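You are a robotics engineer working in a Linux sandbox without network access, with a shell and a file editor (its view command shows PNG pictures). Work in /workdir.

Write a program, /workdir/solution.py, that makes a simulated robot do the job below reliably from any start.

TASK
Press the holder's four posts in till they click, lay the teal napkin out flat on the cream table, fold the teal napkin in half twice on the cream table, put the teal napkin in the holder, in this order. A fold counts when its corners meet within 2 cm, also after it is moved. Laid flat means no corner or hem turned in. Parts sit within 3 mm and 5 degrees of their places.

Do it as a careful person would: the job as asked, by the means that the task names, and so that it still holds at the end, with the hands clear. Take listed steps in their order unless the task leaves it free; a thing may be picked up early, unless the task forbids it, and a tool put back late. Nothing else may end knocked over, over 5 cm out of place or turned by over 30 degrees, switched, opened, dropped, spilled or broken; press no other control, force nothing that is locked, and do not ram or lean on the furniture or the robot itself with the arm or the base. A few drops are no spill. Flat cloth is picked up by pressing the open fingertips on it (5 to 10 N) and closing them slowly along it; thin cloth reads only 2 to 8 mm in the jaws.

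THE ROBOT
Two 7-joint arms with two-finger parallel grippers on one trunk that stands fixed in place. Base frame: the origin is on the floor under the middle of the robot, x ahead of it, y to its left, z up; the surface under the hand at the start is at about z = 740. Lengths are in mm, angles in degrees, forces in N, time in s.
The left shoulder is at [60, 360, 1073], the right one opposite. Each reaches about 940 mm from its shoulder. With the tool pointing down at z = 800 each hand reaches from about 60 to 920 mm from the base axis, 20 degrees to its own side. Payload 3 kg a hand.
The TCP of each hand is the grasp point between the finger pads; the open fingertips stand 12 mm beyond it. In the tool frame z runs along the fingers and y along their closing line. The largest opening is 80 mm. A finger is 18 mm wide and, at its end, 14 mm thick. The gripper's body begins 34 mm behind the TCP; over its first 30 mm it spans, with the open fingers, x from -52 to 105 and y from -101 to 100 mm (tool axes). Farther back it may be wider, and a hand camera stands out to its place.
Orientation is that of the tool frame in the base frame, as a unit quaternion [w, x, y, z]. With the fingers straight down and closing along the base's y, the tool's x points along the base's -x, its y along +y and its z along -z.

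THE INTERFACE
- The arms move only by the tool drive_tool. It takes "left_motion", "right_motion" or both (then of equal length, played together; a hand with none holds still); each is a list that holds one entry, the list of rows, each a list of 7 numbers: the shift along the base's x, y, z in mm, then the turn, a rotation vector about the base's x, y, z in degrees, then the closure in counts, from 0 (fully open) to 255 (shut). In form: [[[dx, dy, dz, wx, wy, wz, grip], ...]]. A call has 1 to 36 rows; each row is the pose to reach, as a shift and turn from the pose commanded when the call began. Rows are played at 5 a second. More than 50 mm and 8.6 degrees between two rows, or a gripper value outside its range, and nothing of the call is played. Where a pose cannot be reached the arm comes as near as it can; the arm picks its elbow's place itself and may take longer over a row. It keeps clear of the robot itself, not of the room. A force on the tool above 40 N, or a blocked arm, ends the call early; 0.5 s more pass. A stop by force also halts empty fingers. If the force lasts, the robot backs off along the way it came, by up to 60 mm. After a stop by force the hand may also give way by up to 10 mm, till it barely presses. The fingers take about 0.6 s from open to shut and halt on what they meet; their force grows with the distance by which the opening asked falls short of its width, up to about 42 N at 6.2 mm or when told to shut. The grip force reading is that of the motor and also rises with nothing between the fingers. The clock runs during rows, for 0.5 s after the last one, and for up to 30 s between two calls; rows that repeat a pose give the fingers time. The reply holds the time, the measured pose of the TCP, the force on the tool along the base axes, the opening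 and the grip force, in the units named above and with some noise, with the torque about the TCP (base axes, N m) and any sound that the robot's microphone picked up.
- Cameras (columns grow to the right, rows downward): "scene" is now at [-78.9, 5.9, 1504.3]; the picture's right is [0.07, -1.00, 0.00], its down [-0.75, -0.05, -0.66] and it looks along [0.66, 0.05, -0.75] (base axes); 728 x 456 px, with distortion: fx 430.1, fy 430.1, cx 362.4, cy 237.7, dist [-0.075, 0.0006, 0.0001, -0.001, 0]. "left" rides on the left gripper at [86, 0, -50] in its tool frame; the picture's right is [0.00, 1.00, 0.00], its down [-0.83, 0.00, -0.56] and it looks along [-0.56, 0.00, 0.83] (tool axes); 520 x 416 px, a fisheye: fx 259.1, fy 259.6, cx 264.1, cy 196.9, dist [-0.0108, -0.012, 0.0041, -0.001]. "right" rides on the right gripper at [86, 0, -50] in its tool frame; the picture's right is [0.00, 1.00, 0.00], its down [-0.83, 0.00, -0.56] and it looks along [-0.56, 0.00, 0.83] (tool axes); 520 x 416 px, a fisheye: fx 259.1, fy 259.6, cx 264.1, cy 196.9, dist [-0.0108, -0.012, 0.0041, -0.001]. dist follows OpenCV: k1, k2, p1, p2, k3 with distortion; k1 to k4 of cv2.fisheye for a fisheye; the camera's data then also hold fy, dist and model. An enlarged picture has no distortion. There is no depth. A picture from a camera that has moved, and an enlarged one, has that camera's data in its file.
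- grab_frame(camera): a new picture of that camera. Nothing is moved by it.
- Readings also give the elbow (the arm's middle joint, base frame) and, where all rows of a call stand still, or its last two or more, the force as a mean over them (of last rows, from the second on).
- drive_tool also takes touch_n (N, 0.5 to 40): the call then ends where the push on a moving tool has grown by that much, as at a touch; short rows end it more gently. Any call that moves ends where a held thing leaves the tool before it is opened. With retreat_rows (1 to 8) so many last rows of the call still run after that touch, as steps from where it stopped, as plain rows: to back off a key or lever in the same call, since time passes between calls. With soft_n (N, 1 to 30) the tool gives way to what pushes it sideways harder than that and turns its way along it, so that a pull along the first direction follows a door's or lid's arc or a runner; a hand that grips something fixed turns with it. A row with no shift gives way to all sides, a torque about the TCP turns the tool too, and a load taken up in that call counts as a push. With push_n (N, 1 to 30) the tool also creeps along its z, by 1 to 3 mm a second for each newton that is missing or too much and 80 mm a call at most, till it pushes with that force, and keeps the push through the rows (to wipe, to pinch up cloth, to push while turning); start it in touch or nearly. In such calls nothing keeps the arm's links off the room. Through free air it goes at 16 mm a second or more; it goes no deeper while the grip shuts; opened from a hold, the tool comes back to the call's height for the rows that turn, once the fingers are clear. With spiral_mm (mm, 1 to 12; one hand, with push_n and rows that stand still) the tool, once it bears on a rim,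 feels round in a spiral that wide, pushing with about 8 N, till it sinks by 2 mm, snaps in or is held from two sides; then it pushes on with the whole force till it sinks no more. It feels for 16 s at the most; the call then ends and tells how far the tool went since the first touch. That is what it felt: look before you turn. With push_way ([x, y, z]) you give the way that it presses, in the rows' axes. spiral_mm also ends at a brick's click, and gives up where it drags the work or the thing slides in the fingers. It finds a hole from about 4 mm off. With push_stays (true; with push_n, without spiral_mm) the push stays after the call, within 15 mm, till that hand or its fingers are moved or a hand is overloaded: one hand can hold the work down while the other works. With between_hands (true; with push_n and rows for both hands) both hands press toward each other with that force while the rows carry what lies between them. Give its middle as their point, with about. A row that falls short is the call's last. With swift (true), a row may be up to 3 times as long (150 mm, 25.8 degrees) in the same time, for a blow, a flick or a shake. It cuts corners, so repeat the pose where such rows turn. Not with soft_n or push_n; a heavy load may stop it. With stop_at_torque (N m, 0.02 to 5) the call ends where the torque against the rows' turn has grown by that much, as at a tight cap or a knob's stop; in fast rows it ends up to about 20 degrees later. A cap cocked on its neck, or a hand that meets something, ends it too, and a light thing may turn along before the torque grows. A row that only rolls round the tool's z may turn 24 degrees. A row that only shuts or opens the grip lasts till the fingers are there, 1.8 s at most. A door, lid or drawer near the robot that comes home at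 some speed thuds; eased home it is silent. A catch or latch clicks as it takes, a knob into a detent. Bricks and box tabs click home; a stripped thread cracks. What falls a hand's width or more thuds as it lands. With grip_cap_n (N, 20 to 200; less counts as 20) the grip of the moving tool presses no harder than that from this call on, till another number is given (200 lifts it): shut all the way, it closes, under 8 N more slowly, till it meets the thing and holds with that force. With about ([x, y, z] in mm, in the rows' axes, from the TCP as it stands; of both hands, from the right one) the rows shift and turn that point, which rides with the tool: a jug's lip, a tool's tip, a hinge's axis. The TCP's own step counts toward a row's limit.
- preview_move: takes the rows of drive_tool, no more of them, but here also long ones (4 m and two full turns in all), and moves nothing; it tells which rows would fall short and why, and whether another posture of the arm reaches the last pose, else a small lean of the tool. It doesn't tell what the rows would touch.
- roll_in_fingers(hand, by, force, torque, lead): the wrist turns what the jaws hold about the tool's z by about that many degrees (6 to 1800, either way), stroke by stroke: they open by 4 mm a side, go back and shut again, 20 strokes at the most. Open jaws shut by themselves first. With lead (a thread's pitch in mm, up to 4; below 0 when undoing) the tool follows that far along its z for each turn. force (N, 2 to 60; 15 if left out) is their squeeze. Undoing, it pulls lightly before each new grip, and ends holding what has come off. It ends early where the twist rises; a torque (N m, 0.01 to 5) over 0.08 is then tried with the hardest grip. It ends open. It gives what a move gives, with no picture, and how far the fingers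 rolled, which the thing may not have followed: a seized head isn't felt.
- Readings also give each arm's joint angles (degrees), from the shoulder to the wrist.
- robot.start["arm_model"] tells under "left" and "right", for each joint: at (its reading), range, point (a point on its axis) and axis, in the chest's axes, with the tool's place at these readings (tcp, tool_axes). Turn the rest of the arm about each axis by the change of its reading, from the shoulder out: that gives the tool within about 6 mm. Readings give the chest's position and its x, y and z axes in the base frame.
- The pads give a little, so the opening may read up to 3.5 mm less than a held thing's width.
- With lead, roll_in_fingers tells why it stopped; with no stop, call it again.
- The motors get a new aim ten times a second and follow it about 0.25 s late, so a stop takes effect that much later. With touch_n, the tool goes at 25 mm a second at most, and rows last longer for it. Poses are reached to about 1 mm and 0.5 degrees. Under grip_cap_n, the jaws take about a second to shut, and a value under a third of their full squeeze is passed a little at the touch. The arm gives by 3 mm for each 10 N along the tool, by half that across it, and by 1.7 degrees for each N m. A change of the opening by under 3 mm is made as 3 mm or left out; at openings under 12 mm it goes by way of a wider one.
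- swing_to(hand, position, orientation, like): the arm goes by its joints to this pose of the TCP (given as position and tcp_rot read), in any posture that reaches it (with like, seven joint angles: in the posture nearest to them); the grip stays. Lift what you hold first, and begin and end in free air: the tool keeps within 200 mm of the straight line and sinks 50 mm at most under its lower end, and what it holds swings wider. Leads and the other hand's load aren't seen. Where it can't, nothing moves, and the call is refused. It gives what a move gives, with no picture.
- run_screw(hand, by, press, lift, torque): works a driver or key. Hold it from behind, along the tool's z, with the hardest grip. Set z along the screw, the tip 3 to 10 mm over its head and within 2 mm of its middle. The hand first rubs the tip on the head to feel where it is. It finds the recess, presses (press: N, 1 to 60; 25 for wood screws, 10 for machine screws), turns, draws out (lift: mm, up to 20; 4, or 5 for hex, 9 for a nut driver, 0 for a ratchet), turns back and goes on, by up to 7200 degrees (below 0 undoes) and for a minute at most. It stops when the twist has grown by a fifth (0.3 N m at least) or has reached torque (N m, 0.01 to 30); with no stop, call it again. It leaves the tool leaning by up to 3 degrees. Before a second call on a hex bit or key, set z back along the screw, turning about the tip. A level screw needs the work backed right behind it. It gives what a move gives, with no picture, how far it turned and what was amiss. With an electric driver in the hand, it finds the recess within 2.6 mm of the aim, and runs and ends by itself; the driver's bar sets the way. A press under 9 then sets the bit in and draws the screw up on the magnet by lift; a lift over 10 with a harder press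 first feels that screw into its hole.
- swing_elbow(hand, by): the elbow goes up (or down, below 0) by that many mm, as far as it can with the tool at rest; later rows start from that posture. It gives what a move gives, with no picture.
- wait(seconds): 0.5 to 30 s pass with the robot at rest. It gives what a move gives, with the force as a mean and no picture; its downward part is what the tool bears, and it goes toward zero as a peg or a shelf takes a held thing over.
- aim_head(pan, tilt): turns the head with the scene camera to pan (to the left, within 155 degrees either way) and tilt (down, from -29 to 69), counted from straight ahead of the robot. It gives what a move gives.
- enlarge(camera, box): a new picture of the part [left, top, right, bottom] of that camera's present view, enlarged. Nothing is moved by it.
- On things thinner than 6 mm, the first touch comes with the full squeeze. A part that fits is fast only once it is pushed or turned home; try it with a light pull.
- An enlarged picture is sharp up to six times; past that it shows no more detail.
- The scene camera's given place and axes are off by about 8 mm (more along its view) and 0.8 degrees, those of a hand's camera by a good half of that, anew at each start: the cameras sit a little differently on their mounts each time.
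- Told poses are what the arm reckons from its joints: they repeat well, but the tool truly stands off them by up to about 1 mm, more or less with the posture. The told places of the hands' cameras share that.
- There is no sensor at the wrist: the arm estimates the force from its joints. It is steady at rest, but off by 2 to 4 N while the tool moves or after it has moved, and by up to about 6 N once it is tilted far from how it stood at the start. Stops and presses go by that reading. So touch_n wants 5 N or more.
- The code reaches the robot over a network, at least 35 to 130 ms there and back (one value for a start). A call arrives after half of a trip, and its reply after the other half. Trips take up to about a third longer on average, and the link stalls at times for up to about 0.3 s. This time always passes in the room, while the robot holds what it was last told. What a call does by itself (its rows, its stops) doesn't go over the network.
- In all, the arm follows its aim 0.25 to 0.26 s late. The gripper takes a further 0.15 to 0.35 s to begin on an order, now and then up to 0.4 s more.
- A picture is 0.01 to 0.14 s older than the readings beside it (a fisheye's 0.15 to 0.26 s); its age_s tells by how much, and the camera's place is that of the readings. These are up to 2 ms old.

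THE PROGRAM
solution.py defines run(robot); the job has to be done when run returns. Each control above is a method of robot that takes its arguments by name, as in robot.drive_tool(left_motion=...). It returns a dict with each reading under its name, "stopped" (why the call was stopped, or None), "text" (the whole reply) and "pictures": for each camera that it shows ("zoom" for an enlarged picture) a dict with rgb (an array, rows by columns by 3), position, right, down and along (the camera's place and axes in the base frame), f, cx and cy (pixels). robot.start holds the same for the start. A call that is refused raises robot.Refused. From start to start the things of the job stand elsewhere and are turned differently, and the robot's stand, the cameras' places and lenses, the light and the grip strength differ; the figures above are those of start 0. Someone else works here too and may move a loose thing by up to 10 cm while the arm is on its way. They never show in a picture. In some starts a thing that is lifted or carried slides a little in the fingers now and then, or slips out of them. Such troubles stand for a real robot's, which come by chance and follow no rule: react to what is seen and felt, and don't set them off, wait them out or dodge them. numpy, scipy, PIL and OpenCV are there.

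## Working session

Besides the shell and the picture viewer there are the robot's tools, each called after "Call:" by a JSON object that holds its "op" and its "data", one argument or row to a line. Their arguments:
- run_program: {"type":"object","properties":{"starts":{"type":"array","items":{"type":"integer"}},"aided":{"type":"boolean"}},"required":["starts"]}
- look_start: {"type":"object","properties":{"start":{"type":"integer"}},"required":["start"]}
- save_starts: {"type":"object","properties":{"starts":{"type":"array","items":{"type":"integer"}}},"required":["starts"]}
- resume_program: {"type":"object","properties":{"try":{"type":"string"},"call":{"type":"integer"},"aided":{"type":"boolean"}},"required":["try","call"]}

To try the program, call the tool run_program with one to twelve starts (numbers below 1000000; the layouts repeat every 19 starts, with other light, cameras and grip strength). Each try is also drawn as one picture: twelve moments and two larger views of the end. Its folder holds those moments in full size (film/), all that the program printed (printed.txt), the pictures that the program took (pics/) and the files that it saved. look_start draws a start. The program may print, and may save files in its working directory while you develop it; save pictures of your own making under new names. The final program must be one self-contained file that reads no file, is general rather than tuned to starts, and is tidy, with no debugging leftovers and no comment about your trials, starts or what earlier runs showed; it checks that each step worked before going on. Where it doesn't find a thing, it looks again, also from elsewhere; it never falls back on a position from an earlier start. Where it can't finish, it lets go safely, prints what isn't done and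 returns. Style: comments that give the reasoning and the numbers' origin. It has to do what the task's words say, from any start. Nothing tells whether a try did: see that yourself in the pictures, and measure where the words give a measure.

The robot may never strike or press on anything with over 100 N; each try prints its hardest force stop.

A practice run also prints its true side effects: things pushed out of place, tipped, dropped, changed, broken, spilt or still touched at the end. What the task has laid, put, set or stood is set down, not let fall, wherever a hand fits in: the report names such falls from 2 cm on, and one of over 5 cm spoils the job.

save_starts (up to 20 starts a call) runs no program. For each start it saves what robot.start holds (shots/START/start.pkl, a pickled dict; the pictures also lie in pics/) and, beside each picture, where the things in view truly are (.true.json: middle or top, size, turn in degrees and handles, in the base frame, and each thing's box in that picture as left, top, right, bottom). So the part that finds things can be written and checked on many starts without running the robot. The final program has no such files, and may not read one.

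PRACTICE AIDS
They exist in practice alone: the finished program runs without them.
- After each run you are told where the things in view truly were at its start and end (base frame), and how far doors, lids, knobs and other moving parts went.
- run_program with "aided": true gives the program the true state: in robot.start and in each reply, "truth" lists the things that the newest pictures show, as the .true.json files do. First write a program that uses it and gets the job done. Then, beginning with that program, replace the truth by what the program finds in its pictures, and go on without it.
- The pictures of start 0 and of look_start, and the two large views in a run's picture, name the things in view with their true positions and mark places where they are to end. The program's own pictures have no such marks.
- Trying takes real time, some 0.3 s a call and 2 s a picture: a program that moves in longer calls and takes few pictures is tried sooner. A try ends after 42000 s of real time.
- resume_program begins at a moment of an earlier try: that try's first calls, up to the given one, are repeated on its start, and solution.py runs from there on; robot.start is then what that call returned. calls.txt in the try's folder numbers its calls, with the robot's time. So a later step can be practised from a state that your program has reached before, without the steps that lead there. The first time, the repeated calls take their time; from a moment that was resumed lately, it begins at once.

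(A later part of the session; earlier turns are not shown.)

```bash
cd /workdir && for r in 024 025 026 027 028 029 030 031 032 033 035 036; do echo "== $r"; cat runs/${r}_start9/log.txt | cut -c1-240 | head -30; done
```

```text
== 024
SEE flat (array([586.7,  68.7,  -0.9]), 376, 372, np.float64(0.961), [C[761 242], C[410 240], C[405 -92], C[ 761 -108]]) [([[397, 253, 743], [396, -95, 741], [761, -115, 741], [765, 258, 741]], 0.97, 754.0)] t 783.0
  pinch <[743.9 246.4 752. ] yaw -91 lean [-0. -0.]> <[ 740.1 -102.6  752. ] yaw 89 lean [0. 0.]> z [753.9 753.8] F [6.8 6.8] w [9.0, 2.1] t 797.2
 end {'left': <[438.9 252.6 760.2] yaw -91 lean [-0.2 -0.2]>, 'right': <[434.5 -96.5 760.3] yaw 89 lean [-0.  -0.2]>} [([[398, 256, 743], [395, -104, 741], [435, -102, 755], [442, 258, 747]], 0.5, 771.0)]
SEE fold1 (array([488.4,  69.7,  89.4]), 376, 195, np.float64(0.918), [C[575 249], C[409 248], C[ 400 -104], C[ 560 -112]]) [([[397, 261, 742], [391, -108, 742], [379, -86, 754], [400, 261, 754]], 0.48, 758.0)] t 813.3
== 025
  pinch <[486. 239. 752.] yaw 0 lean [0. 0.]> z [753.6] F [5.5] w [2.8] t 824.9
 end {'left': <[483.1 -63.8 764. ] yaw -0 lean [0.3 0.1]>} [([[443, 2, 743], [391, -108, 742], [386, -97, 758], [448, -24, 790]], 0.25, 790.0)]
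SEE fold2 (array([488. , -18.9,  -2.2]), 205, 192, np.float64(0.904), [t[583 -22], C[582  64], C[398  66], t[ 401 -104], t[ 567 -111]]) [([[450, -15, 751], [391, -108, 742], [386, -97, 760], [451, -49, 797]], 0.25, 797.0)] t 840.0
== 026
True [[70.1, 324.1, 1397.0], [307.2, -165.1, 1162.1]]
  pinch <[412.  240.  753.9] yaw 0 lean [15.  0.]> <[555. 238. 752.] yaw 180 lean [-0.  0.]> z [755.9 754.1] F [8.2 6.5] w [2.0, 3.1] t 835.2
 end {'left': <[410.2  52.2 876.6] yaw 0 lean [14.9  0. ]>, 'right': <[553.3  32.8 872.3] yaw 180 lean [0.1 0.2]>} [([[533, 117, 763], [394, -108, 743], [384, -88, 757], [400, 53, 870]], 0.27, 882.0)] [[112.1, 255.0, 1378.0], [304.2, -310.1
SEE fold2 (array([489.8,   0.2,  88.3]), 228, 205, np.float64(0.787), [t[587  62], t[520 108], t[395  68], C[ 405 -106], C[ 566 -109]]) [([[539, 105, 741], [394, -108, 743], [385, -88, 758], [398, 67, 766]], 0.27, 776.0)] t 852.8
== 027
time_s: 839.2
left_position: [410.2, 52.1, 876.3]
left_tcp_rot: [0.13, -0.001, 0.991, 0.0]
left_wrist_force: [-0.6, -1.3, 1.1]
left_ft_torque: [-0.03, -0.24, 0.17]
left_width: 2.0
left_grasp_force: 35.0
left_joint angles: [-80.9, -9.0, 124.0, 150.8, -12.5, 13.7, 56.2]
left_elbow: [112.0, 255.0, 1378.0]
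left hand out of reach, approached as far as the arm can: row 3 (row 3: the arm would meet the other arm; short by 13.0 mm and 0.0 degrees)
right_position: [553.3, 32.8, 872.5]
right_tcp_rot: [-0.002, 1.0, -0.001, 0.001]
right_wrist_force: [2.1, -1.0, 0.0]
right_ft_torque: [0.27, 0.38, -0.03]
right_width: 3.1
right_grasp_force: 41.3
right_joint angles: [-1.6, 38.4, 43.9, 107.6, -35.1, 48.2, -119.6]
right_elbow: [304.0, -310.1, 1284.0]
left joints allow a turn about the tool's z of: [280.0, -120.0]
right joints allow a turn about the tool's z of: [20.0, -100.0]
chest position: [-0.2, 0.1, 1073.2]
chest axes: [[1.0, 0.0, 0.0], [0.0, 1.0, -0.0001], [0.0, 0.0001, 1.0]]
head pan, tilt: [8.0, 44.1
== 028
['stopped', 'text', 'right hand would fall short', 'pictures'] 1.620018482208252
right hand would fall short: row 3, 4, 5, 6, 7, 8 (row 3: the arm would meet the other arm; short by 41.0 mm and 97.0 degrees; another posture of the arm reaches the last pose)
447 (-93, 212) 15/0 right hand would fall short: row 3, 4, 5, 6, 7, 8 (row 3: the arm would meet the other arm; short by 41.0 mm and 97.0 degrees; another posture of the arm reaches the last pose)
447 (-93, 212) 0/0 left hand would fall short: row 3 (row 3: the arm would meet the other arm; short by 66.0 mm and 0.0 degrees; another posture of the arm reaches the last pose) | right hand would fall short: row 3, 4, 5, 6, 7, 8 (row 3: t
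447 (-93, 212) 20/-12..0 left hand would fall short: row 3, 5, 6, 7, 8 (row 3: the arm would meet the other arm; short by 55.0 mm and 2.0 degrees; another posture of the arm reaches the last pose) | right hand would fall short: row 3, 4, 5,
447 (-93, 212) 0/-25 right hand would fall short: row 3, 4, 5, 6, 7, 8 (row 3: the arm would meet the other arm; short by 49.0 mm and 115.0 degrees; another posture of the arm reaches the last pose)
447 (-93, 212) 25/0 left hand would fall short: row 3 (row 3: the arm would meet the other arm; short by 50.0 mm and 2.0 degrees; another posture of the arm reaches the last pose) | right hand would fall short: row 3, 4, 5, 6, 7, 8 (row 3: 
447 (-93, 212) y left hand would fall short: row 3 (row 3: the arm would meet the other arm; short by 35.0 mm and 1.0 degrees; another posture of the arm reaches the last pose) | right hand would fall short: row 3, 4, 5, 6, 7, 8 (row 3: the
447 (10, 315) 15/0 right hand would fall short: row 3, 4, 5, 6, 7, 8 (row 3: the arm would meet the other arm; short by 49.0 mm and 97.0 degrees; no clear posture reaches the last pose from here)
447 (10, 315) 0/0 left hand would fall short: row 3 (row 3: the arm would meet the other arm; short by 55.0 mm and 0.0 degrees; another posture of the arm reaches the last pose) | right hand would fall short: row 3, 4, 5, 6, 7, 8 (row 3: th
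447 (10, 315) 20/-12..0 right hand would fall short: row 3, 4, 5, 6, 7, 8 (row 3: joint 7 at its end (1 is at the shoulder); short by 28.0 mm and 57.0 degrees; no clear posture reaches the last pose from here)
447 (10, 315) 0/-25 left hand would fall short: row 3 (row 3: the arm would meet the other arm; short by 55.0 mm and 0.0 degrees; another posture of the arm reaches the last pose) | right hand would fall short: row 3, 4, 5, 6, 7, 8 (row 3: 
447 (10, 315) 25/0 left hand would fall short: row 3 (row 3: the arm would meet the other arm; short by 42.0 mm and 2.0 degrees; another posture of the arm reaches the last pose) | right hand would fall short: row 3, 4, 5, 6, 7, 8 (row 3: t
447 (10, 315) y left hand would fall short: row 3 (row 3: the arm would meet the other arm; short by 29.0 mm and 1.0 degrees; another posture of the arm reaches the last pose) | right hand would fall short: row 3, 4, 5, 6, 7, 8 (row 3: the 
405 (-93, 212) 15/0 right hand would fall short: row 3, 4, 5, 6, 7, 8 (row 3: the arm would meet the other arm; short by 39.0 mm and 97.0 degrees; another posture of the arm reaches the last pose)
405 (-93, 212) 0/0 left hand would fall short: row 3 (row 3: the arm would meet the other arm; short by 66.0 mm and 0.0 degrees; another posture of the arm reaches the last pose) | right hand would fall short: row 3, 4, 5, 6, 7, 8 (row 3: t
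405 (-93, 212) 20/-12..0 left hand would fall short: row 3, 5, 6, 7, 8 (row 3: the arm would meet the other arm; short by 54.0 mm and 2.0 degrees; another posture of the arm reaches the last pose) | right hand would fall short: row 3, 4, 5,
405 (-93, 212) 0/-25 right hand would fall short: row 3, 4, 5, 6, 7, 8 (row 3: the arm would meet the other arm; short by 47.0 mm and 115.0 degrees; another posture of the arm reaches the last pose)
405 (-93, 212) 25/0 left hand would fall short: row 8 (row 8: joint 6 at its end (1 is at the shoulder); short by 7.0 mm and 0.0 degrees; another posture of the arm reaches the last pose) | right hand would fall short: row 3, 4, 5, 6, 7, 8 
405 (-93, 212) y right hand would fall short: row 3, 4, 5, 6, 7, 8 (row 3: the arm would meet the other arm; short by 25.0 mm and 62.0 degrees; another posture of the arm reaches the last pose)
405 (10, 315) 15/0 left hand would fall short: row 6 (row 6: the arm would meet the other arm; short by 59.0 mm and 0.0 degrees; another posture of the arm reaches the last pose) | right hand would fall short: row 3, 4, 5, 6, 7, 8 (row 3: t
405 (10, 315) 0/0 left hand would fall short: row 3 (row 3: the arm would meet the other arm; short by 54.0 mm and 0.0 degrees; another posture of the arm reaches the last pose) | right hand would fall short: row 3, 4, 5, 6, 7, 8 (row 3: th
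405 (10, 315) 20/-12..0 right hand would fall short: row 3, 4, 5, 6, 7, 8 (row 3: joint 7 at its end (1 is at the shoulder); short by 26.0 mm and 55.0 degrees; no clear posture reaches the last pose from here)
405 (10, 315) 0/-25 left hand would fall short: row 3 (row 3: the arm would meet the other arm; short by 54.0 mm and 0.0 degrees; another posture of the arm reaches the last pose) | right hand would fall short: row 3, 4, 5, 6, 7, 8 (row 3: 
405 (10, 315) 25/0 right hand would fall short: row 3, 4, 5, 6, 7, 8 (row 3: the arm would meet the other arm; short by 41.0 mm and 85.0 degrees; no clear posture reaches the last pose from here)
405 (10, 315) y left hand would fall short: row 3, 4, 5 (row 3: the arm would meet the other arm; short by 30.0 mm and 1.0 degrees; another posture of the arm reaches the last pose) | right hand would fall short: row 3, 4, 5, 6, 7, 8 (row 3
== 029
447 (-93, 212) 15/0 left : row 1 (row 1:  meet the other arm; short by 62.0 mm and 2.0 
447 (-93, 212) 0/0 left : row 1 (row 1:  meet the other arm; short by 39.0 mm and 0.0  | right : row 1 (row 1:  meet the other arm; short by 10.0 mm and 0.0 
447 (-93, 212) 20/-12..0 every row is in reach
447 (-93, 212) 0/-25 left : row 1 (row 1:  meet the other arm; short by 39.0 mm and 0.0 
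447 (-93, 212) 25/0 left : row 1 (row 1:  meet the other arm; short by 20.0 mm and 1.0 
447 (-93, 212) y left : row 4 (row 4:  meet the other arm; short by 83.0 mm and 0.0 
447 (10, 315) 15/0 right : row 5, 6 (row 5:  meet the other arm; short by 16.0 mm and 0.0 
447 (10, 315) 0/0 left : row 1 (row 1:  meet the other arm; short by 22.0 mm and 0.0  | right : row 1, 5, 6 (row 1:  meet the other arm; short by 12.0 mm and 0.0 
447 (10, 315) 20/-12..0 right : row 6 (row 6: the arm is stretched; short by 98.0 mm and 4.0 
447 (10, 315) 0/-25 right : row 4, 5, 6 (row 4:  meet the other arm; short by 23.0 mm and 2.0 
447 (10, 315) 25/0 left : row 6 (row 6: joint 3, 6 at its end (1 is at the shoulder); short by 26.0 mm and 1.0  | right : row 6 (row 6: the arm is stretched; short by 70.0 mm and 3.0 
447 (10, 315) y right : row 6 (row 6: the arm is stretched; short by 55.0 mm and 0.0 
405 (-93, 212) 15/0 left : row 1 (row 1:  meet the other arm; short by 60.0 mm and 2.0 
405 (-93, 212) 0/0 left : row 1 (row 1:  meet the other arm; short by 39.0 mm and 0.0  | right : row 1 (row 1:  meet the other arm; short by 10.0 mm and 0.0 
405 (-93, 212) 20/-12..0 every row is in reach
405 (-93, 212) 0/-25 left : row 1, 4 (row 1:  meet the other arm; short by 45.0 mm and 0.0 
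405 (-93, 212) 25/0 every row is in reach
405 (-93, 212) y every row is in reach
405 (10, 315) 15/0 right : row 6 (row 6:  meet the other arm; short by 65.0 mm and 0.0 
405 (10, 315) 0/0 left : row 1 (row 1:  meet the other arm; short by 22.0 mm and 0.0  | right : row 1, 6 (row 1:  meet the other arm; short by 13.0 mm and 0.0 
405 (10, 315) 20/-12..0 left : row 6 (row 6: joint 6 at its end (1 is at the shoulder); short by 10.0 mm and 0.0  | right : row 6 (row 6: the arm is stretched; short by 33.0 mm and 1.0 
405 (10, 315) 0/-25 left : row 1 (row 1:  meet the other arm; short by 8.0 mm and 0.0  | right : row 6 (row 6: the arm is stretched; short by 13.0 mm and 1.0 
405 (10, 315) 25/0 right : row 6 (row 6:  meet the other arm; short by 34.0 mm and 2.0 
405 (10, 315) y right : row 6 (row 6: the arm is stretched; short by 10.0 mm and 0.0 
== 030
lane 87.33640625825214 327.0
SEE flat (array([586.7,  68.7,  -0.9]), 376, 372, np.float64(0.961), [C[761 242], C[410 240], C[405 -92], C[ 761 -108]]) [([[397, 253, 743], [396, -95, 741], [761, -115, 741], [765, 258, 741]], 0.97, 754.0)] t 783.0
  shift left [-1.5  4.5] 0.95
  shift right [0. 0.] 0.97
  pinch <[755.9 242.6 752. ] yaw -91 lean [-0. -0.]> <[ 752.1 -105.9  752. ] yaw 89 lean [0. 0.]> z [753.6 753.8] F [8.  9.7] w [2.0, 1.8] t 795.5
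  over True <[447.1 247.6 762.2] yaw -91 lean [ 0.3 -0.2]> <[ 442.9 -101.2  762.5] yaw 89 lean [-0.  -0.2]> [([[393, 257, 744], [393, -101, 741], [443, -107, 750], [447, 262, 749]], 0.52, 768.0)] [[243.1, 317.9, 1340.0], [249.9, -270.9, 132
  open [([[393, 259, 745], [391, -101, 741], [413, -105, 750], [431, 259, 763]], 0.52, 763.0)]
SEE fold1 (array([498.8,  72. ,  90. ]), 382, 206, np.float64(0.947), [C[594 257], t[406 245], t[402 -98], C[ 588 -112]]) [([[393, 259, 745], [391, -101, 741], [413, -105, 750], [431, 259, 763]], 0.52, 763.0)] t 810.5
  shift left [-3.  0.] 0.98
  shift right [-19.5   1.5] 0.86
  pinch <[406.5 -98.9 752. ] yaw -0 lean [0. 0.]> <[556.5 -97.4 754.2] yaw 180 lean [-18.   0.]> z [753.8 755.8] F [9.9 7.4] w [2.1, 2.2] t 827.5
  over True <[407.2 215.3 761.8] yaw 0 lean [20.3 -0.1]> <[556.3 218.1 764.4] yaw 180 lean [0.3 0.2]> [([[394, 258, 746], [415, 216, 764], [422, 203, 768], [421, 258, 751]], 0.25, 773.0)] [[218.1, 209.1, 1315.8], [316.9, -165.0, 1120.9]]
  open [([[394, 259, 743], [406, 225, 762], [421, 221, 773], [420, 260, 748]], 0.25, 773.0)]
SEE fold2 (array([502.6, 192. ,   3.4]), 201, 186, np.float64(0.888), [t[592 265], t[433 275], t[405 243], C[418 103], C[602 118]]) [([[394, 259, 742], [406, 238, 751], [422, 280, 741], [418, 260, 742]], 0.27, 769.0)] t 848.6
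== 031
  pinch <[585.9 246.5 752. ] yaw -90 lean [-0. -0.]> <[ 583.5 -103.5  753.9] yaw 90 lean [ -0.1 -15. ]> z [753.8 755.9] F [6.  6.2] w [2.2, 8.4] t 797.2
 hang [([[559, 390, 794], [292, 136, 774], [297, 113, 790], [560, 363, 794]], 0.12, 966.0)]
SEE fold1 (array([588.4,  80.1,  42.9]), 383, 200, np.float64(0.923), [C[781 136], C[671 261], t[402  28], t[ 525 -107]]) [([[671, 280, 743], [392, 34, 741], [397, 5, 743], [665, 269, 741]], 0.52, 757.0)] t 819.0
  pinch <[542.1 135.3 752. ] yaw -47 lean [ 0. -0.]> <[642.8  26.8 752. ] yaw 133 lean [-0.  0.]> z [754.3 754.1] F [11.8  8.7] w [2.9, 2.5] t 841.4
 hang [([[372, 253, 792], [349, 251, 795], [364, 218, 774], [367, 207, 772]], 0.06, 972.0)]
SEE fold2 (array([619.3, 152.5,   1.2]), 214, 199, np.float64(0.911), [C[711 247], t[545 242], t[516 200], t[534  70], t[597  58], t[648  58], C[717  77]]) [([[551, 261, 741], [527, 250, 741], [508, 217, 743], [514, 211, 741]], 0.27, 767.0)
== 032
SEE flat (array([586.7,  68.7,  -0.9]), 376, 372, np.float64(0.961), [C[761 242], C[410 240], C[405 -92], C[ 761 -108]]) [([[397, 253, 743], [396, -95, 741], [761, -115, 741], [765, 258, 741]], 0.97, 754.0)] t 783.0
  pinch <[579.3 235.5 752. ] yaw -89 lean [0. 0.]> <[577.7 -59.9 752. ] yaw 87 lean [0. 0.]> z [753.8 753.7] F [9.8 7. ] w [8.7, 2.2] t 810.4
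T 68 8 7 left off +0 len 368 draw near 30 far 26 err +4 w 8.7 right off -0 len 366 draw near 30 far 34 err -4 w 2.2 top 758.0
  pinch <[536.9 234.2 752. ] yaw -89 lean [0. 0.]> <[530.9 -64.8 752. ] yaw 89 lean [0. 0.]> z [753.8 753.8] F [7.1 6.8] w [2.5, 2.4] t 840.4
T 68 7 7 left off +4 len 342 draw near 31 far 5 err +34 w 2.5 right off -4 len 328 draw near 30 far 32 err -10 w 2.4 top 766.0
  pinch <[582.4 230.6 752. ] yaw -89 lean [0. 0.]> <[544.  -64.5 752. ] yaw 87 lean [0. 0.]> z [753.7 753.8] F [8.7 7.3] w [2.7, 2.2] t 867.6
T 68 9 7 left off +8 len 338 draw near 31 far 36 err +11 w 2.7 right off -8 len 302 draw near 37 far 1 err +20 w 2.2 top 758.0
      stop: stopped in row 7 (left hand): the held thing left the tool; the commanded pose is now the measured one {'left': <[560.1 227.5 754. ] yaw -90 lean [0.3 0.3]>, 'right': <[531.7 -60.6 753.9] yaw 88 lean [0.  0.2]>}
  pinch <[559.1 227.9 752. ] yaw -90 lean [0. 0.]> <[530.9 -61.7 752. ] yaw 88 lean [0. 0.]> z [753.7 753.7] F [8.  7.7] w [2.2, 2.0] t 903.9
T 56 8 7 left off +4 len 339 draw near 27 far 16 err +19 w 2.2 right off -4 len 310 draw near 22 far -1 err +15 w 2.0 top 761.0
  pinch <[524.9 235.7 752. ] yaw -90 lean [0. 0.]> <[504.3 -61.2 752. ] yaw 88 lean [0. 0.]> z [753.8 753.7] F [10.1  6.5] w [2.1, 2.0] t 926.5
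T 56 7 7 left off +8 len 314 draw near 24 far -3 err +43 w 2.1 right off -8 len 317 draw near 50 far -6 err +40 w 2.0 top 757.0
  pinch <[569.7 233.6 752. ] yaw -89 lean [0. 0.]> <[564.8 -54.7 752. ] yaw 85 lean [0. 0.]> z [753.9 753.8] F [7.4 7.2] w [2.9, 2.2] t 953.7
T 62 9 7 left off +4 len 322 draw near 28 far 23 err +13 w 2.9 right off -4 len 322 draw near 27 far 33 err -14 w 2.2 top 758.0
  pinch <[558.9 225.5 752. ] yaw -90 lean [0. 0.]> <[531.3 -65.1 752. ] yaw 87 lean [0. 0.]> z [753.8 753.7] F [6.1 5.6] w [2.2, 2.5] t 1000.0
T 62 8 7 left off +8 len 335 draw near 43 far 41 err +18 w 2.2 right off -8 len 302 draw near 14 far -1 err -1 w 2.5 top 761.0
  pinch <[495.5 243.  752. ] yaw -91 lean [0. 0.]> <[514.9 -54.7 752. ] yaw 87 lean [0. 0.]> z [754.1 753.7] F [7.9 5.2] w [2.9, 2.0] t 1023.1
T 78 7 7 left off +4 len 270 draw near 41 far -9 err +58 w 2.9 right off -4 len 320 draw near 23 far 23 err -8 w 2.0 top 761.0
  pinch <[553.5 242.2 752. ] yaw -93 lean [0. 0.]> <[545.2 -55.2 752. ] yaw 85 lean [0. 0.]> z [754.  753.8] F [7.9 7. ] w [2.7, 2.7] t 1058.4
T 78 9 7 left off +8 len 281 draw near 49 far 36 err +28 w 2.7 right off -8 len 319 draw near 31 far 32 err -17 w 2.7 top 764.0
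  pinch <[528.9 249.5 752. ] yaw -96 lean [0. 0.]> <[528.3 -47.5 752. ] yaw 84 lean [0. 0.]> z [754.5 753.5] F [3.1 6.1] w [2.2, 2.0] t 1080.4
T 68 8 4 left off +4 len 250 draw near 3 far 15 err -3 w 2.2 right off -4 len 326 draw near 36 far 21 err +7 w 2.0 top 762.0
  pinch <[494.8 249.5 752. ] yaw -95 lean [0. 0.]> <[489.  -50.6 752. ] yaw 84 lean [0. 0.]> z [753.9 753.8] F [3.6 5.9] w [2.9, 2.4] t 1105.8
T 68 7 4 left off +8 len 265 draw near 40 far -6 err +62 w 2.9 right off -8 len 312 draw near 23 far 4 err +3 w 2.4 top 767.0
  pinch <[547. 247. 752.] yaw -96 lean [0. 0.]> <[532.4 -52.6 752. ] yaw 83 lean [0. 0.]> z [754.1 753.6] F [16.1 12.4] w [2.2, 2.2] t 1146.1
T 68 9 12 left off +8 len 269 draw near 28 far 22 err +22 w 2.2 right off -8 len 322 draw near 36 far 22 err -2 w 2.2 top 763.0
SEE end (array([569.8,  68.4,  81.7]), 373, 331, np.float64(0.875), [C[711 227], t[609 241], t[550 250], C[470 264], C[390 -75], C[ 700 -115]]) [([[460, 278, 743], [378, -76, 744], [700, -120, 743], [714, 242, 741]], 0.78, 763.0)] t 1165.7
== 033
      stop: stopped in row 2 (right hand): the held thing left the tool; the commanded pose is now the measured one {'left': <[580.6 235.7 765. ] yaw -90 lean [0.  0.2]>, 'right': <[579.6 -64.9 765. ] yaw 90 lean [-0.3  0.2]>}
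  pinch <[580.9 235.5 752. ] yaw -90 lean [-0. -0.]> <[578.8 -65.  752. ] yaw 90 lean [0. 0.]> z [753.8 753.8] F [6.6 7.9] w [2.0, 1.8] t 802.6
 hang side [ 174.4 -189.  -193.3  170.9] z [774. 777. 775. 777.] [2.0, 1.8]
SEE fold1 (array([573.7,  72.8,  44. ]), 376, 196, np.float64(0.938), [C[643 254], C[383  10], C[ 512 -113], C[764 130]]) [([[641, 273, 745], [378, 15, 744], [375, 12, 743], [642, 270, 742]], 0.51, 753.0)] t 824.4
  pinch <[520.1 131.  752. ] yaw -46 lean [ 0. -0.]> <[620.2  27.5 752. ] yaw 134 lean [-0.  0.]> z [754.2 754.1] F [10.6 11.6] w [2.0, 2.5] t 841.1
 hang side [ 70.  82.   1. -24.] z [778. 777. 741. 741.] [2.0, 2.5]
SEE fold2 (array([600.9, 122.8, -85.3]), 223, 221, np.float64(0.802), [C[693 236], t[512 217], t[495 121], t[521  52], t[572  13], t[709  66]]) [([[521, 223, 741], [505, 228, 744], [481, 131, 752], [499, 104, 741]], 0.29, 770.0)] t 862.9
== 035
  pinch <[520.2 131.  752. ] yaw -46 lean [ 0. -0.]> <[620.6  27.9 752. ] yaw 134 lean [-0.  0.]> z [754.4 754.1] F [9.1 8.3] w [3.2, 2.9] t 841.4
 hang side [92. 90. 94. 88.] z [793. 793. 790. 789.] [3.2, 2.9]
      ELBOW [296.9, 412.0, 1291.9] <[709.3 222.4 944.9] yaw -90 lean [-0.1  0.2]> [-26.6, 36.8, 46.0, 97.8, -30.5, 58.7, -59.4]
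SEE fold2 (array([623.2, 150.7,  -4.2]), 200, 190, np.float64(0.958), [C[719 233], C[540 241], C[527  71], C[706  62]]) [([[538, 254, 741], [534, 251, 745], [532, 254, 744], [533, 251, 741]], 0.26, 757.0)] t 863.2
== 036
  pinch <[523.  133.8 752. ] yaw -46 lean [ 0. -0.]> <[617.7  25.1 752. ] yaw 134 lean [-0.  0.]> z [754.4 754. ] F [ 9.4 10.3] w [3.4, 2.9] t 840.3
 hang side [91. 88. 92. 87.] z [791. 790. 789. 788.] [3.4, 2.9]
      ELBOW [297.9, 413.0, 1290.9] <[709.5 221.8 944.3] yaw -86 lean [-0.2  0.1]> [-26.7, 37.1, 46.3, 97.6, -30.6, 59.0, -56.2]
SEE fold2 (array([617.3, 146.5,   0.5]), 201, 189, np.float64(0.964), [C[708 234], C[527 229], C[526  60], C[706  59]]) [([[526, 244, 741], [520, 240, 745], [520, 244, 744], [520, 240, 741]], 0.26, 755.0)] t 861.7
```

```bash
cd /workdir && sed -n 1400,1680p runs/033_start9/solution.py
```

```text
class Hands:
    """Pinches, carries and lets go of the napkin."""

    def __init__(self, room):
        self.room, self.rig = room, room.rig
        self.pinches = {}

    def footprint(self, pose, below=np.inf):
        """The outline from above of the hand's body, or of its part below that height."""
        body = pose.p + HAND_BODY @ pose.rot.T
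        return cv2.convexHull(np.vstack([body[body[:, 2] < below], pose.p])[:, :2].astype(np.float32))

    def clear(self, hand, pose, jaws=PINCH_JAWS):
        """Whether a hand may stand there: within reach, and off the walls, the block, the holder and its posts."""
        if not reaches(hand, pose) or self.room.wall_gap(pose) < 0:
            return False
        fingers = placed(rectangle(FINGER[0] + 8, jaws + 2 * FINGER[1] + 8), (*pose.p[:2], pose.yaw)).astype(np.float32)
        if pose.p[2] < HOLDER_Z + TIP + 4 and any(
                cv2.intersectConvexConvex(fingers, placed(rectangle(*size), where).astype(np.float32))[0] > 0
                for size, where in ((BLOCK_SIZE, self.room.block), ((HOLDER_SIDE,) * 2, self.room.holder))):
            return False
        top = POST_FOOT_Z + POST_LENGTH
        return pose.p[2] > top + TIP + 5 or all(
            cv2.pointPolygonTest(outline, tuple(map(float, post)), True) < -POST_RADIUS - 6
            for post in placed(HOLES, self.room.holder)
            for outline in (fingers, self.footprint(pose, np.inf if pose.p[2] < HOLDER_GRIP_Z - 8 else top + 3)))

    def apart(self, poses):
        """Whether the hands keep 15 mm between them."""
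        outlines = [self.footprint(pose) for pose in poses]
        return all(cv2.pointPolygonTest(one, tuple(map(float, p)), True) < -15
                   for one, other in itertools.permutations(outlines, 2)
                   for t in (0, 0.25, 0.5, 0.75) for p in (other + t * (np.roll(other, 1, 0) - other))[:, 0])

    def stances(self, hand, pinch):
        """(cost, pose) of the ways in which a hand can make that pinch."""
        out = []
        for turn in range(-pinch.slack, pinch.slack + 1, 15):
            for half in range(-2, 3):
                yaw = wrap(pinch.angle, 180) + turn + 180 * half
                poses = (tilted(at(pinch.place, self.room.level_at(pinch.place) + dip(tilt)), yaw, tilt)
                         for tilt in (0, 12, -15, 25, -28))
                pose = next((pose for pose in poses if self.clear(hand, pose, pinch.jaws)), None)
                if pose is not None:
                    out.append((abs(turn) + abs(pose.tilt) + 0.1 * abs(yaw - bearing(hand, pinch.place)), pose))
        return sorted(out, key=lambda option: option[0])[:10]

    def plan(self, pinches, route):
        """The best poses for {hand: pinch} from which `route` finds a way for the hold: (cost, poses), or None."""
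        options = itertools.product(*(self.stances(hand, pinch) for hand, pinch in pinches.items()))
        for option in sorted(options, key=lambda option: sum(cost for cost, _ in option)):
            poses = {hand: pose for hand, (_, pose) in zip(pinches, option)}
            if self.apart(poses.values()) and all(route(Hold(poses))):
                return sum(cost for cost, _ in option), poses
        return None

    def holds(self, hand):
        return self.rig.width(hand) > HOLDING

    def poses(self):
        return {hand: self.rig.pose(hand) for hand in self.pinches}

    def shift(self, by, **options):
        return self.rig.go({hand: pose.moved(by) for hand, pose in self.poses().items()}, **options)

    def hover(self, pinches, poses):
        """Takes the open hands to over their poses; False if they didn't get there."""
        self.pinches = pinches
        jaws = max(pinch.jaws for pinch in pinches.values())
        self.rig.follow({h: [pose.at_height(TRAVEL_Z + 30), pose.at_height(TRAVEL_Z)] for h, pose in poses.items()},
                        speed=225, opening=jaws, rest=1)
        for hand in poses:
            self.room.mind_elbow(hand)
        return all(dist(self.rig.pose(h).p, pose.at_height(TRAVEL_Z).p) < 8 for h, pose in poses.items())

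    def press(self, force):
        """Lets the hands creep down till they push with that force."""
        for _ in range(5):
            self.rig.play({h: [(None, self.rig.opening[h])] * 5 for h in self.pinches}, push_n=force, push_way=STRAIGHT_DOWN)
            if min(self.rig.force(hand)[2] for hand in self.pinches) > 0.7 * force:
                break

    def work_jaws(self, ends, shifts, rows, **options):
        """Takes each hand's jaws evenly to an opening while that hand shifts level."""
        steps = np.r_[np.linspace(0, 1, rows + 1)[1:], 1, 1]
        self.rig.play({h: [(pose.moved(at(t * shifts[h], 0)), (1 - t) * self.rig.opening[h] + t * ends[h]) for t in steps]
                       for h, pose in self.poses().items()}, **options)

    def pinch(self, poses):
        """From hovering, presses the fingers on the cloth, closes them and lifts a little; True if all hold."""
        push = max(pinch.push for pinch in self.pinches.values())
        self.rig.go({h: pose.moved(30 * UP) for h, pose in poses.items()}, speed=150)
        self.rig.go({h: pose.moved(10 * UP) for h, pose in poses.items()}, speed=40)
        self.press(push)
        z, f = [self.rig.pose(h).p[2] for h in poses], [self.rig.force(h)[2] for h in poses]  # DEV
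        self.work_jaws(dict.fromkeys(poses, 0.0), {h: pinch.sweep for h, pinch in self.pinches.items()}, 8,
                       push_n=push, push_way=STRAIGHT_DOWN)
        self.shift(15 * UP, speed=60)
        log("  pinch", *poses.values(), "z", np.array(z), "F", np.array(f), "w", [self.rig.width(h) for h in poses], "t", self.rig.now["time_s"])  # DEV
        return all(map(self.holds, poses))

    def carry(self, way, speed, rest=1):
        """Takes the hands through a list of {hand: pose}; True if they get to its end and still hold.

        A call ends early where a hand loses its hold or an elbow has to dodge, so it goes on from there.
        """
        for _ in range(4):
            way = [self.poses()] + list(way)
            reply = self.rig.follow({h: [poses[h] for poses in way[1:]] for h in self.pinches}, speed, rest=rest)
            now = self.poses()
            if all(dist(now[h].p, way[-1][h].p) < 8 for h in now):
                return all(map(self.holds, now))
            log("  short", now, [l for l in reply["text"].splitlines() if "out of reach" in l])  # DEV
            if max(np.linalg.norm(self.rig.force(hand)) for hand in now) > 25:
                break
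            detours = [sum(dist(a[h].p, now[h].p) + dist(now[h].p, b[h].p) - dist(a[h].p, b[h].p) for h in now)
                       for a, b in zip(way, way[1:])]
            way = way[int(np.argmin(detours)) + 1:]
        return False

    def let_go(self, shifts=None, iron=False):
        """Opens the jaws and rises. To iron, the fingers open pressed on the cloth, which draws the ridges out."""
        if iron:
            self.press(5)
        self.work_jaws({h: pinch.jaws for h, pinch in self.pinches.items()},
                       shifts or {h: -pinch.sweep for h, pinch in self.pinches.items()}, 6,
                       **(dict(push_n=5, push_way=STRAIGHT_DOWN) if iron else {}))
        self.shift(40 * UP, speed=80)
        self.rig.go({h: pose.at_height(max(pose.p[2], TRAVEL_Z + 55)) for h, pose in self.poses().items()})

    def unroll(self, ahead):
        """Opens the leading fingers wide, so that the edge which stands in the jaws can spring out flat."""
        self.work_jaws(dict.fromkeys(self.pinches, 64.0), dict.fromkeys(self.pinches, 36 * ahead), 5)
        log("  open", devtruth(self.rig, "teal napkin")); self.rig.look("left")  # DEV
        self.rig.follow({h: [pose.moved(at(14 * ahead, 14)), pose.moved(at(24 * ahead, 60))] for h, pose in self.poses().items()}, 60)


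# ---- Steps 2 to 4: the napkin ----

RAKE_JAWS = 54.0
RAKE_PUSH = 9.0
RAKED = 47.0
INSET = 14.0
SHORT = 0.0
ARC = ((0.06, 35), (0.2, 88), (0.38, 132), (0.55, 139), (0.75, 102), (0.92, 45), (1, 10))


class Napkin:
    """Lays the napkin flat, folds it twice and puts it in the holder."""

    def __init__(self, room):
        self.room, self.rig, self.hands = room, room.rig, Hands(room)
        self.near = room.table[0] - TABLE_SIZE[0] / 2
        self.lane = 0.0

    def find_lane(self):
        """The middle of the strip of table between holder and block on which the work is done."""
        right = placed(rectangle(HOLDER_SIDE, HOLDER_SIDE), self.room.holder)[:, 1].max()
        left = placed(rectangle(*BLOCK_SIZE), self.room.block)[:, 1].min()
        self.lane = min(right + 280, max((right + left) / 2, left - 225))

    def see(self, tag=""):
        room = self.room
        room.park()
        view = room.look_closely(placed(rectangle(640, 680), (self.near + 290, self.lane, 0)))
        outline = Outline(view, room.cream["scene"], room.table)
        keep(room, tag, view); log("SEE", tag, outline.found and (outline.box, round(outline.length), round(outline.width), round(outline.fill, 3), outline.tips), devtruth(self.rig, "teal napkin"), "t", self.rig.now["time_s"])  # DEV
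        return outline

    def lay_way(self, hold, end, angle, length, way=1):
        """The way that lays a cloth of that hanging length down behind the hands, which stop at `end`.

        The hem first touches on a slope of 1 in 3, so it trails and cannot tuck under.
        """
        ahead = way * heading(angle)
        marks = ((-length - 125, length + 8), (-length + 5, length - 35), (-35, 30), (0, 8))
        return [hold.poses(end + s * ahead, TOUCH_Z + z, angle) for s, z in marks]

    def rake(self, places, inward):
        """Pinches for {hand: place on an edge}: one finger stands on the cloth, the other rakes the edge up to it."""
        return {hand: Pinch(place + (RAKED - RAKE_JAWS / 2) * inward, angle_of(inward) + 90, RAKE_JAWS, inward, push=RAKE_PUSH)
                for hand, place in places.items()}

    def take(self, outline, pinches, poses):
        """Makes the pinches, each set right by its hand's own look; the corrections, or None if they failed."""
        if not self.hands.hover(pinches, poses):
            log("  hover failed", self.hands.poses())  # DEV
            return None
        shifts = {}
        for hand, pinch in pinches.items():
            view = self.room.look(hand)
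            shifts[hand], agreement = outline.shift_to(view, self.room.cream[hand], pinch.place)
            keep(self.room, "hover", view, hand); log("  shift", hand, shifts[hand], round(agreement, 2))  # DEV
        if not self.hands.pinch({hand: pose.moved(at(shifts[hand], 0)) for hand, pose in poses.items()}):
            self.hands.let_go(iron=True)
            return None
        return shifts

    def fold_over(self, targets, leans):
        """Carries the raked edge over to {hand: place of the opposite edge} and lets it unroll there."""
        starts = self.hands.poses()
        ahead = unit(sum(targets[h] - starts[h].p[:2] for h in HANDS))
        ends = {h: targets[h] - (RAKED + SHORT) * ahead for h in HANDS}
        way = []
        for t, z in ARC:
            places = {h: at(starts[h].p[:2] + t * (ends[h] - starts[h].p[:2]), TOUCH_Z + z) for h in HANDS}
            options = {h: [Pose(places[h], starts[h].yaw, lean) for lean in leans[h]] for h in HANDS}
            way.append({h: next((pose for pose in options[h] if reaches(h, pose)), options[h][-1]) for h in HANDS})
        done = self.hands.carry(way, 110)
        log("  over", done, *self.hands.poses().values(), devtruth(self.rig, "teal napkin"), [self.rig.now[h + "_elbow"] for h in HANDS])  # DEV
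        self.hands.unroll(ahead)
        return done

    def sides_of(self, outline):
        """The corners of the outline's box: near right, far right, far left, near left."""
        turn = wrap(outline.box[2], 90)
        size = (outline.length, outline.width)[::1 if abs(outline.box[2]) < 45 else -1]
        return placed(rectangle(*size), (*outline.box[:2], turn)), heading(turn)

    def fold_first(self, outline):
        (near_right, far_right, far_left, near_left), ahead = self.sides_of(outline)
        inset = INSET * left_of(ahead)
        pinches = self.rake({"left": far_left - inset, "right": far_right + inset}, -ahead)
        plan = self.hands.plan(pinches, lambda hold: [True])
        shifts = plan and self.take(outline, pinches, plan[1])
        if shifts is None:
            return False
        return self.fold_over({"left": near_left - inset + shifts["left"], "right": near_right + inset + shifts["right"]},
                              dict.fromkeys(HANDS, [(0, 0), (10, 0)]))

    def fold_second(self, outline):
        (near_right, far_right, far_left, near_left), ahead = self.sides_of(outline)
        insets = {"left": INSET * ahead, "right": -(INSET + 12) * ahead}
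        pinches = self.rake({"left": near_right + insets["left"], "right": far_right + insets["right"]}, left_of(ahead))
        poses = {"left": Pose(at(pinches["left"].place, TOUCH_Z), angle_of(ahead)),
                 "right": tilted(at(pinches["right"].place, TABLE_Z + dip(18)), angle_of(ahead) + 180, 18)}
        shifts = self.take(outline, pinches, poses)
        if shifts is None:
            return False
        targets = {"left": near_left, "right": far_left}
        return self.fold_over({h: targets[h] + insets[h] + shifts[h] for h in HANDS},
                              {"left": [(20, 0), (12, 0), (0, 0)],
                               "right": [(-18, 0), (-9, 0), (0, 0), (0, 8), (0, 16), (0, 24), (0, 32)]})


SAVED=[]
def nap(rig):
    t=rig.now.get('truth') or []; t=t['things'] if isinstance(t,dict) else t
    return next((x for x in t if x['name']=='teal napkin'),None)
def corners(rig):
    n=nap(rig); return None if n is None else np.array(n['own_corners'])
def keep(room,tag,v,camera='scene'):
    SAVED.append(dict(tag=tag,camera=camera,picture=v.picture,mount=room.rig.mount[camera],cream=room.cream[camera],truth=nap(room.rig),table=room.table,holder=room.holder,block=room.block))
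    pickle.dump(SAVED,open('seen.pkl','wb'))
def dump_state(room):
    pickle.dump(dict(mount=room.rig.mount,cream=room.cream,table=room.table,holder=room.holder,block=room.block,home=room.home,seated=room.seated),open('state.pkl','wb'))
def restore(room):
    import base64
    s=pickle.loads(base64.b64decode(STATE)); room.rig.mount.update(s.pop('mount')); room.__dict__.update(s); dump_state(room)


def crease(n,pinches,middle,angle):
    half=NAPKIN/2; H=n.hands
    def route(hold):
        lay=n.lay_way(hold,middle+(half/2-20)*heading(angle),angle,half-5); start=middle-(half/2+145)*heading(angle)
        return [hold.poses(hold.middle+t*(start-hold.middle),TOUCH_Z+half+20,hold.angle+t*(angle-hold.angle)) for t in (0,.25,.5,.75,1)]+lay
    plan=H.plan(pinches,route)
    if plan is None or not H.hover(pinches,plan[1]): log('no plan',plan); return False
    if not H.pinch(plan[1]): H.let_go(iron=True); return False
    [n.rig.look(h) for h in HANDS]
    way=route(Hold(H.poses())); H.carry(way[:5],120,rest=4); C=corners(n.rig); log(' hang side',(C[:,:2]-middle)@left_of(heading(angle)),'z',C[:,2],[n.rig.width(h) for h in HANDS]); n.rig.look('scene')
    H.carry(way[5:],110); H.let_go(dict.fromkeys(HANDS,pinches['left'].jaws/2*heading(angle))); return True
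J1,O1,J2,O2,P2=56,0,56,0,10
def run(robot):
    room=Room(robot); restore(room); n=Napkin(room); n.find_lane(); rig=room.rig
    C=corners(rig)[:,:2]; s=sorted(C,key=lambda c:-c[1]); fl,fr=max(s[:2],key=lambda c:c[0]),max(s[2:],key=lambda c:c[0]); a,b=(s[0]+s[1])/2,(s[2]+s[3])/2; u=unit(a-b)
    crease(n,{'left':Pinch(a-20*u+(O1,0),angle_of(u),J1),'right':Pinch(b+40*u-(O1,0),angle_of(u),J1)},np.array([580.,n.lane-5]),-45.)
    o=n.see('fold1'); C=corners(rig)[:,:2]; hem=C.mean(0); d=max((p-q for p in C for q in C),key=lambda v:v@(1,1)); u=heading(o.box[2]-90); v=left_of(u)
    crease(n,{'left':Pinch(hem+16*u+O2*v,angle_of(u),J2,push=P2),'right':Pinch(hem+160*u-O2*v,angle_of(u),J2,push=P2)},np.array([600.,150]),0.)
    n.see('fold2')
```

```bash
cd /workdir && cat /tmp/fd.sh /tmp/sg.py /tmp/at.py /tmp/top.py /tmp/ed.py; ls /tmp/*.py /tmp/*.sh | head -80
```

```text
#!/bin/bash
for d in "$@"; do echo "== $d"; awk '/^FLAT/{p=1} /^lane/{p=0} p' /workdir/runs/$d/log.txt | grep "centring\|pinch\|hang\|SEE fold\|left the tool" | awk '/centring/{p=1} p{print} /SEE fold/{p=0}' | sed 's/ lean \[ *-\?0\. *-\?0\. *\]//g; s/<[^>]*yaw \([-0-9]*\)/\1/g; s/| open [0-9.]* top//; s/diag.* z / z /; s/cell.*hems/hems/; s/ t [0-9.]*$//; s/[][(),>]//g; s/  */ /g; s/.border ok.//; s/centring/c/; s/off .* F/F/' | awk '{printf "%s%s",$0,(/SEE/?"\n":" |")}' | cut -c1-230; done
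import sys,pickle,glob,numpy as np
for run in sys.argv[1:]:
    D=[d for d in pickle.load(open(f'/workdir/runs/{run}/seen.pkl','rb')) if d['camera']=='scene']
    for i,d in enumerate(D):
        if d['tag']=='fold_first':
            C0=np.array(D[i-1]['truth']['own_corners'])[:,:2]; C=np.array(d['truth']['own_corners'])[:,:2]
            far=np.argsort(-C0[:,0])[:2]; near=np.argsort(-C0[:,0])[2:]
            far=far[np.argsort(-C0[far,1])]; near=near[np.argsort(-C0[near,1])]
            def fr(C):
                u=C[near[0]]-C[near[1]]+C[far[0]]-C[far[1]]; u/=np.linalg.norm(u); return u,np.array([-u[1],u[0]])
            u,out=fr(C); e=[C[f]-C[n] for f,n in zip(far,near)]
            u0,_=fr(C0); s=[round((C0[f]-C0[n])@u0) for f,n in zip(far,near)]
            n=np.linalg.norm
            print(run[9:],i,'flat shear',s,'-> along',round(e[0]@u),round(e[1]@u),'diag',round(n(C0[0]-C0[2])),round(n(C0[1]-C0[3])),'far',far)
import sys,re
# call numbers of the looks with a tag
run,tag=sys.argv[1:3]
calls=[l for l in open(f'/workdir/runs/{run}/calls.txt')]
en=[l for l in calls if 'enlarge' in l]
for l in open(f'/workdir/runs/{run}/log.txt'):
    if l.startswith('SEE '+tag):
        t=float(l.split()[-1]); c=min(en,key=lambda c:abs(float(re.findall(r'[\d.]+',c)[1])-t)); print(c.strip()[:40],'|',re.search(r'open.*diag \d+ \d+',l).group(0))
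import sys,pickle,cv2,numpy as np
sys.path.insert(0,'/workdir/src')
from dev import load_mod
m=load_mod()
# usage: top.py cols size run:t1,t2.. ; top-down views of the head's looks
cols,S=int(sys.argv[1]),int(sys.argv[2]); out=[]
for a in sys.argv[3:]:
    run,_,sel=a.partition(':')
    D=[d for d in pickle.load(open(f'/workdir/runs/{run}/seen.pkl','rb')) if d['camera']=='scene']
    idx=range(len(D)) if not sel else [i for s in sel.split(',') for i in (range(int(s.split('..')[0]),min(len(D),int(s.split('..')[1])+1)) if '..' in s else [int(s)])]
    for i in idx:
        d=D[i]; v=m.View(d['picture'],d['mount']); o=m.Outline(v,d['cream'],d['table'])
        half=max(130.,min(250.,o.length/2+45))
        ch=m.Chart(o.box[:2],half,2*half/(S-1))
        im=v.sample(ch.grid(742))[...,::-1].copy(); im=np.clip(255*(im/255.)**.7,0,255).astype(np.uint8)
        if d['truth']:
            for k,c in enumerate(d['truth']['own_corners']):
                cv2.putText(im,str(k),tuple(int(x)+5 for x in ch.cells(v.on_level(v.project(np.array([c],float)),742)[0])),0,.4,(0,0,255),1)
                cv2.circle(im,tuple(int(x) for x in ch.cells(v.on_level(v.project(np.array([c],float)),742)[0])),4,(0,0,255),1)
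        for t in o.tips: cv2.circle(im,tuple(int(x) for x in ch.cells(t.place)),2,(0,255,255) if t.true else (255,0,255),-1)
        cv2.putText(im,f"{run.split('start')[1]}:{i} {d['tag']}",(3,13),0,.45,(0,0,0),1); out.append(im[:S,:S])
while len(out)%cols: out.append(out[0]*0)
cv2.imwrite('/workdir/v/a.png',np.vstack([np.hstack(out[k:k+cols]) for k in range(0,len(out),cols)]))
def sub(path, old, new, cnt=1):
    t=open(path).read()
    assert t.count(old)>=1, (path, old[:60])
    open(path,'w').write(t.replace(old,new) if cnt==0 else t.replace(old,new,cnt))
def between(path, a, b, new):
    t=open(path).read(); i=t.index(a); j=t.index(b,i) if b else len(t)
    open(path,'w').write(t[:i]+new+t[j:])
A,B,C,D,E_,F,G=['/workdir/src/%s.py'%n for n in('a_core','b_vision','c_room','d_posts','e_shape','f_cloth','g_napkin')]
/tmp/at.py
/tmp/bar.py
/tmp/bd.py
/tmp/cells.py
/tmp/cn.sh
/tmp/corn.py
/tmp/corn2.py
/tmp/corn3.py
/tmp/corn4.py
/tmp/e1.py
/tmp/ed.py
/tmp/f_old.py
/tmp/fd.sh
/tmp/fl.sh
/tmp/g_old.py
/tmp/ins.py
/tmp/lay.py
/tmp/lying.py
/tmp/mv.sh
/tmp/np.sh
/tmp/p1.py
/tmp/pale.py
/tmp/pale2.py
/tmp/pk.py
/tmp/seen.py
/tmp/sg.py
/tmp/sol_dev.py
/tmp/t1.py
/tmp/t2.py
/tmp/t3.py
/tmp/t4.py
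/tmp/t5.py
/tmp/t6.py
/tmp/t7.py
/tmp/top.py
/tmp/tuck.py
/tmp/vis.py
```

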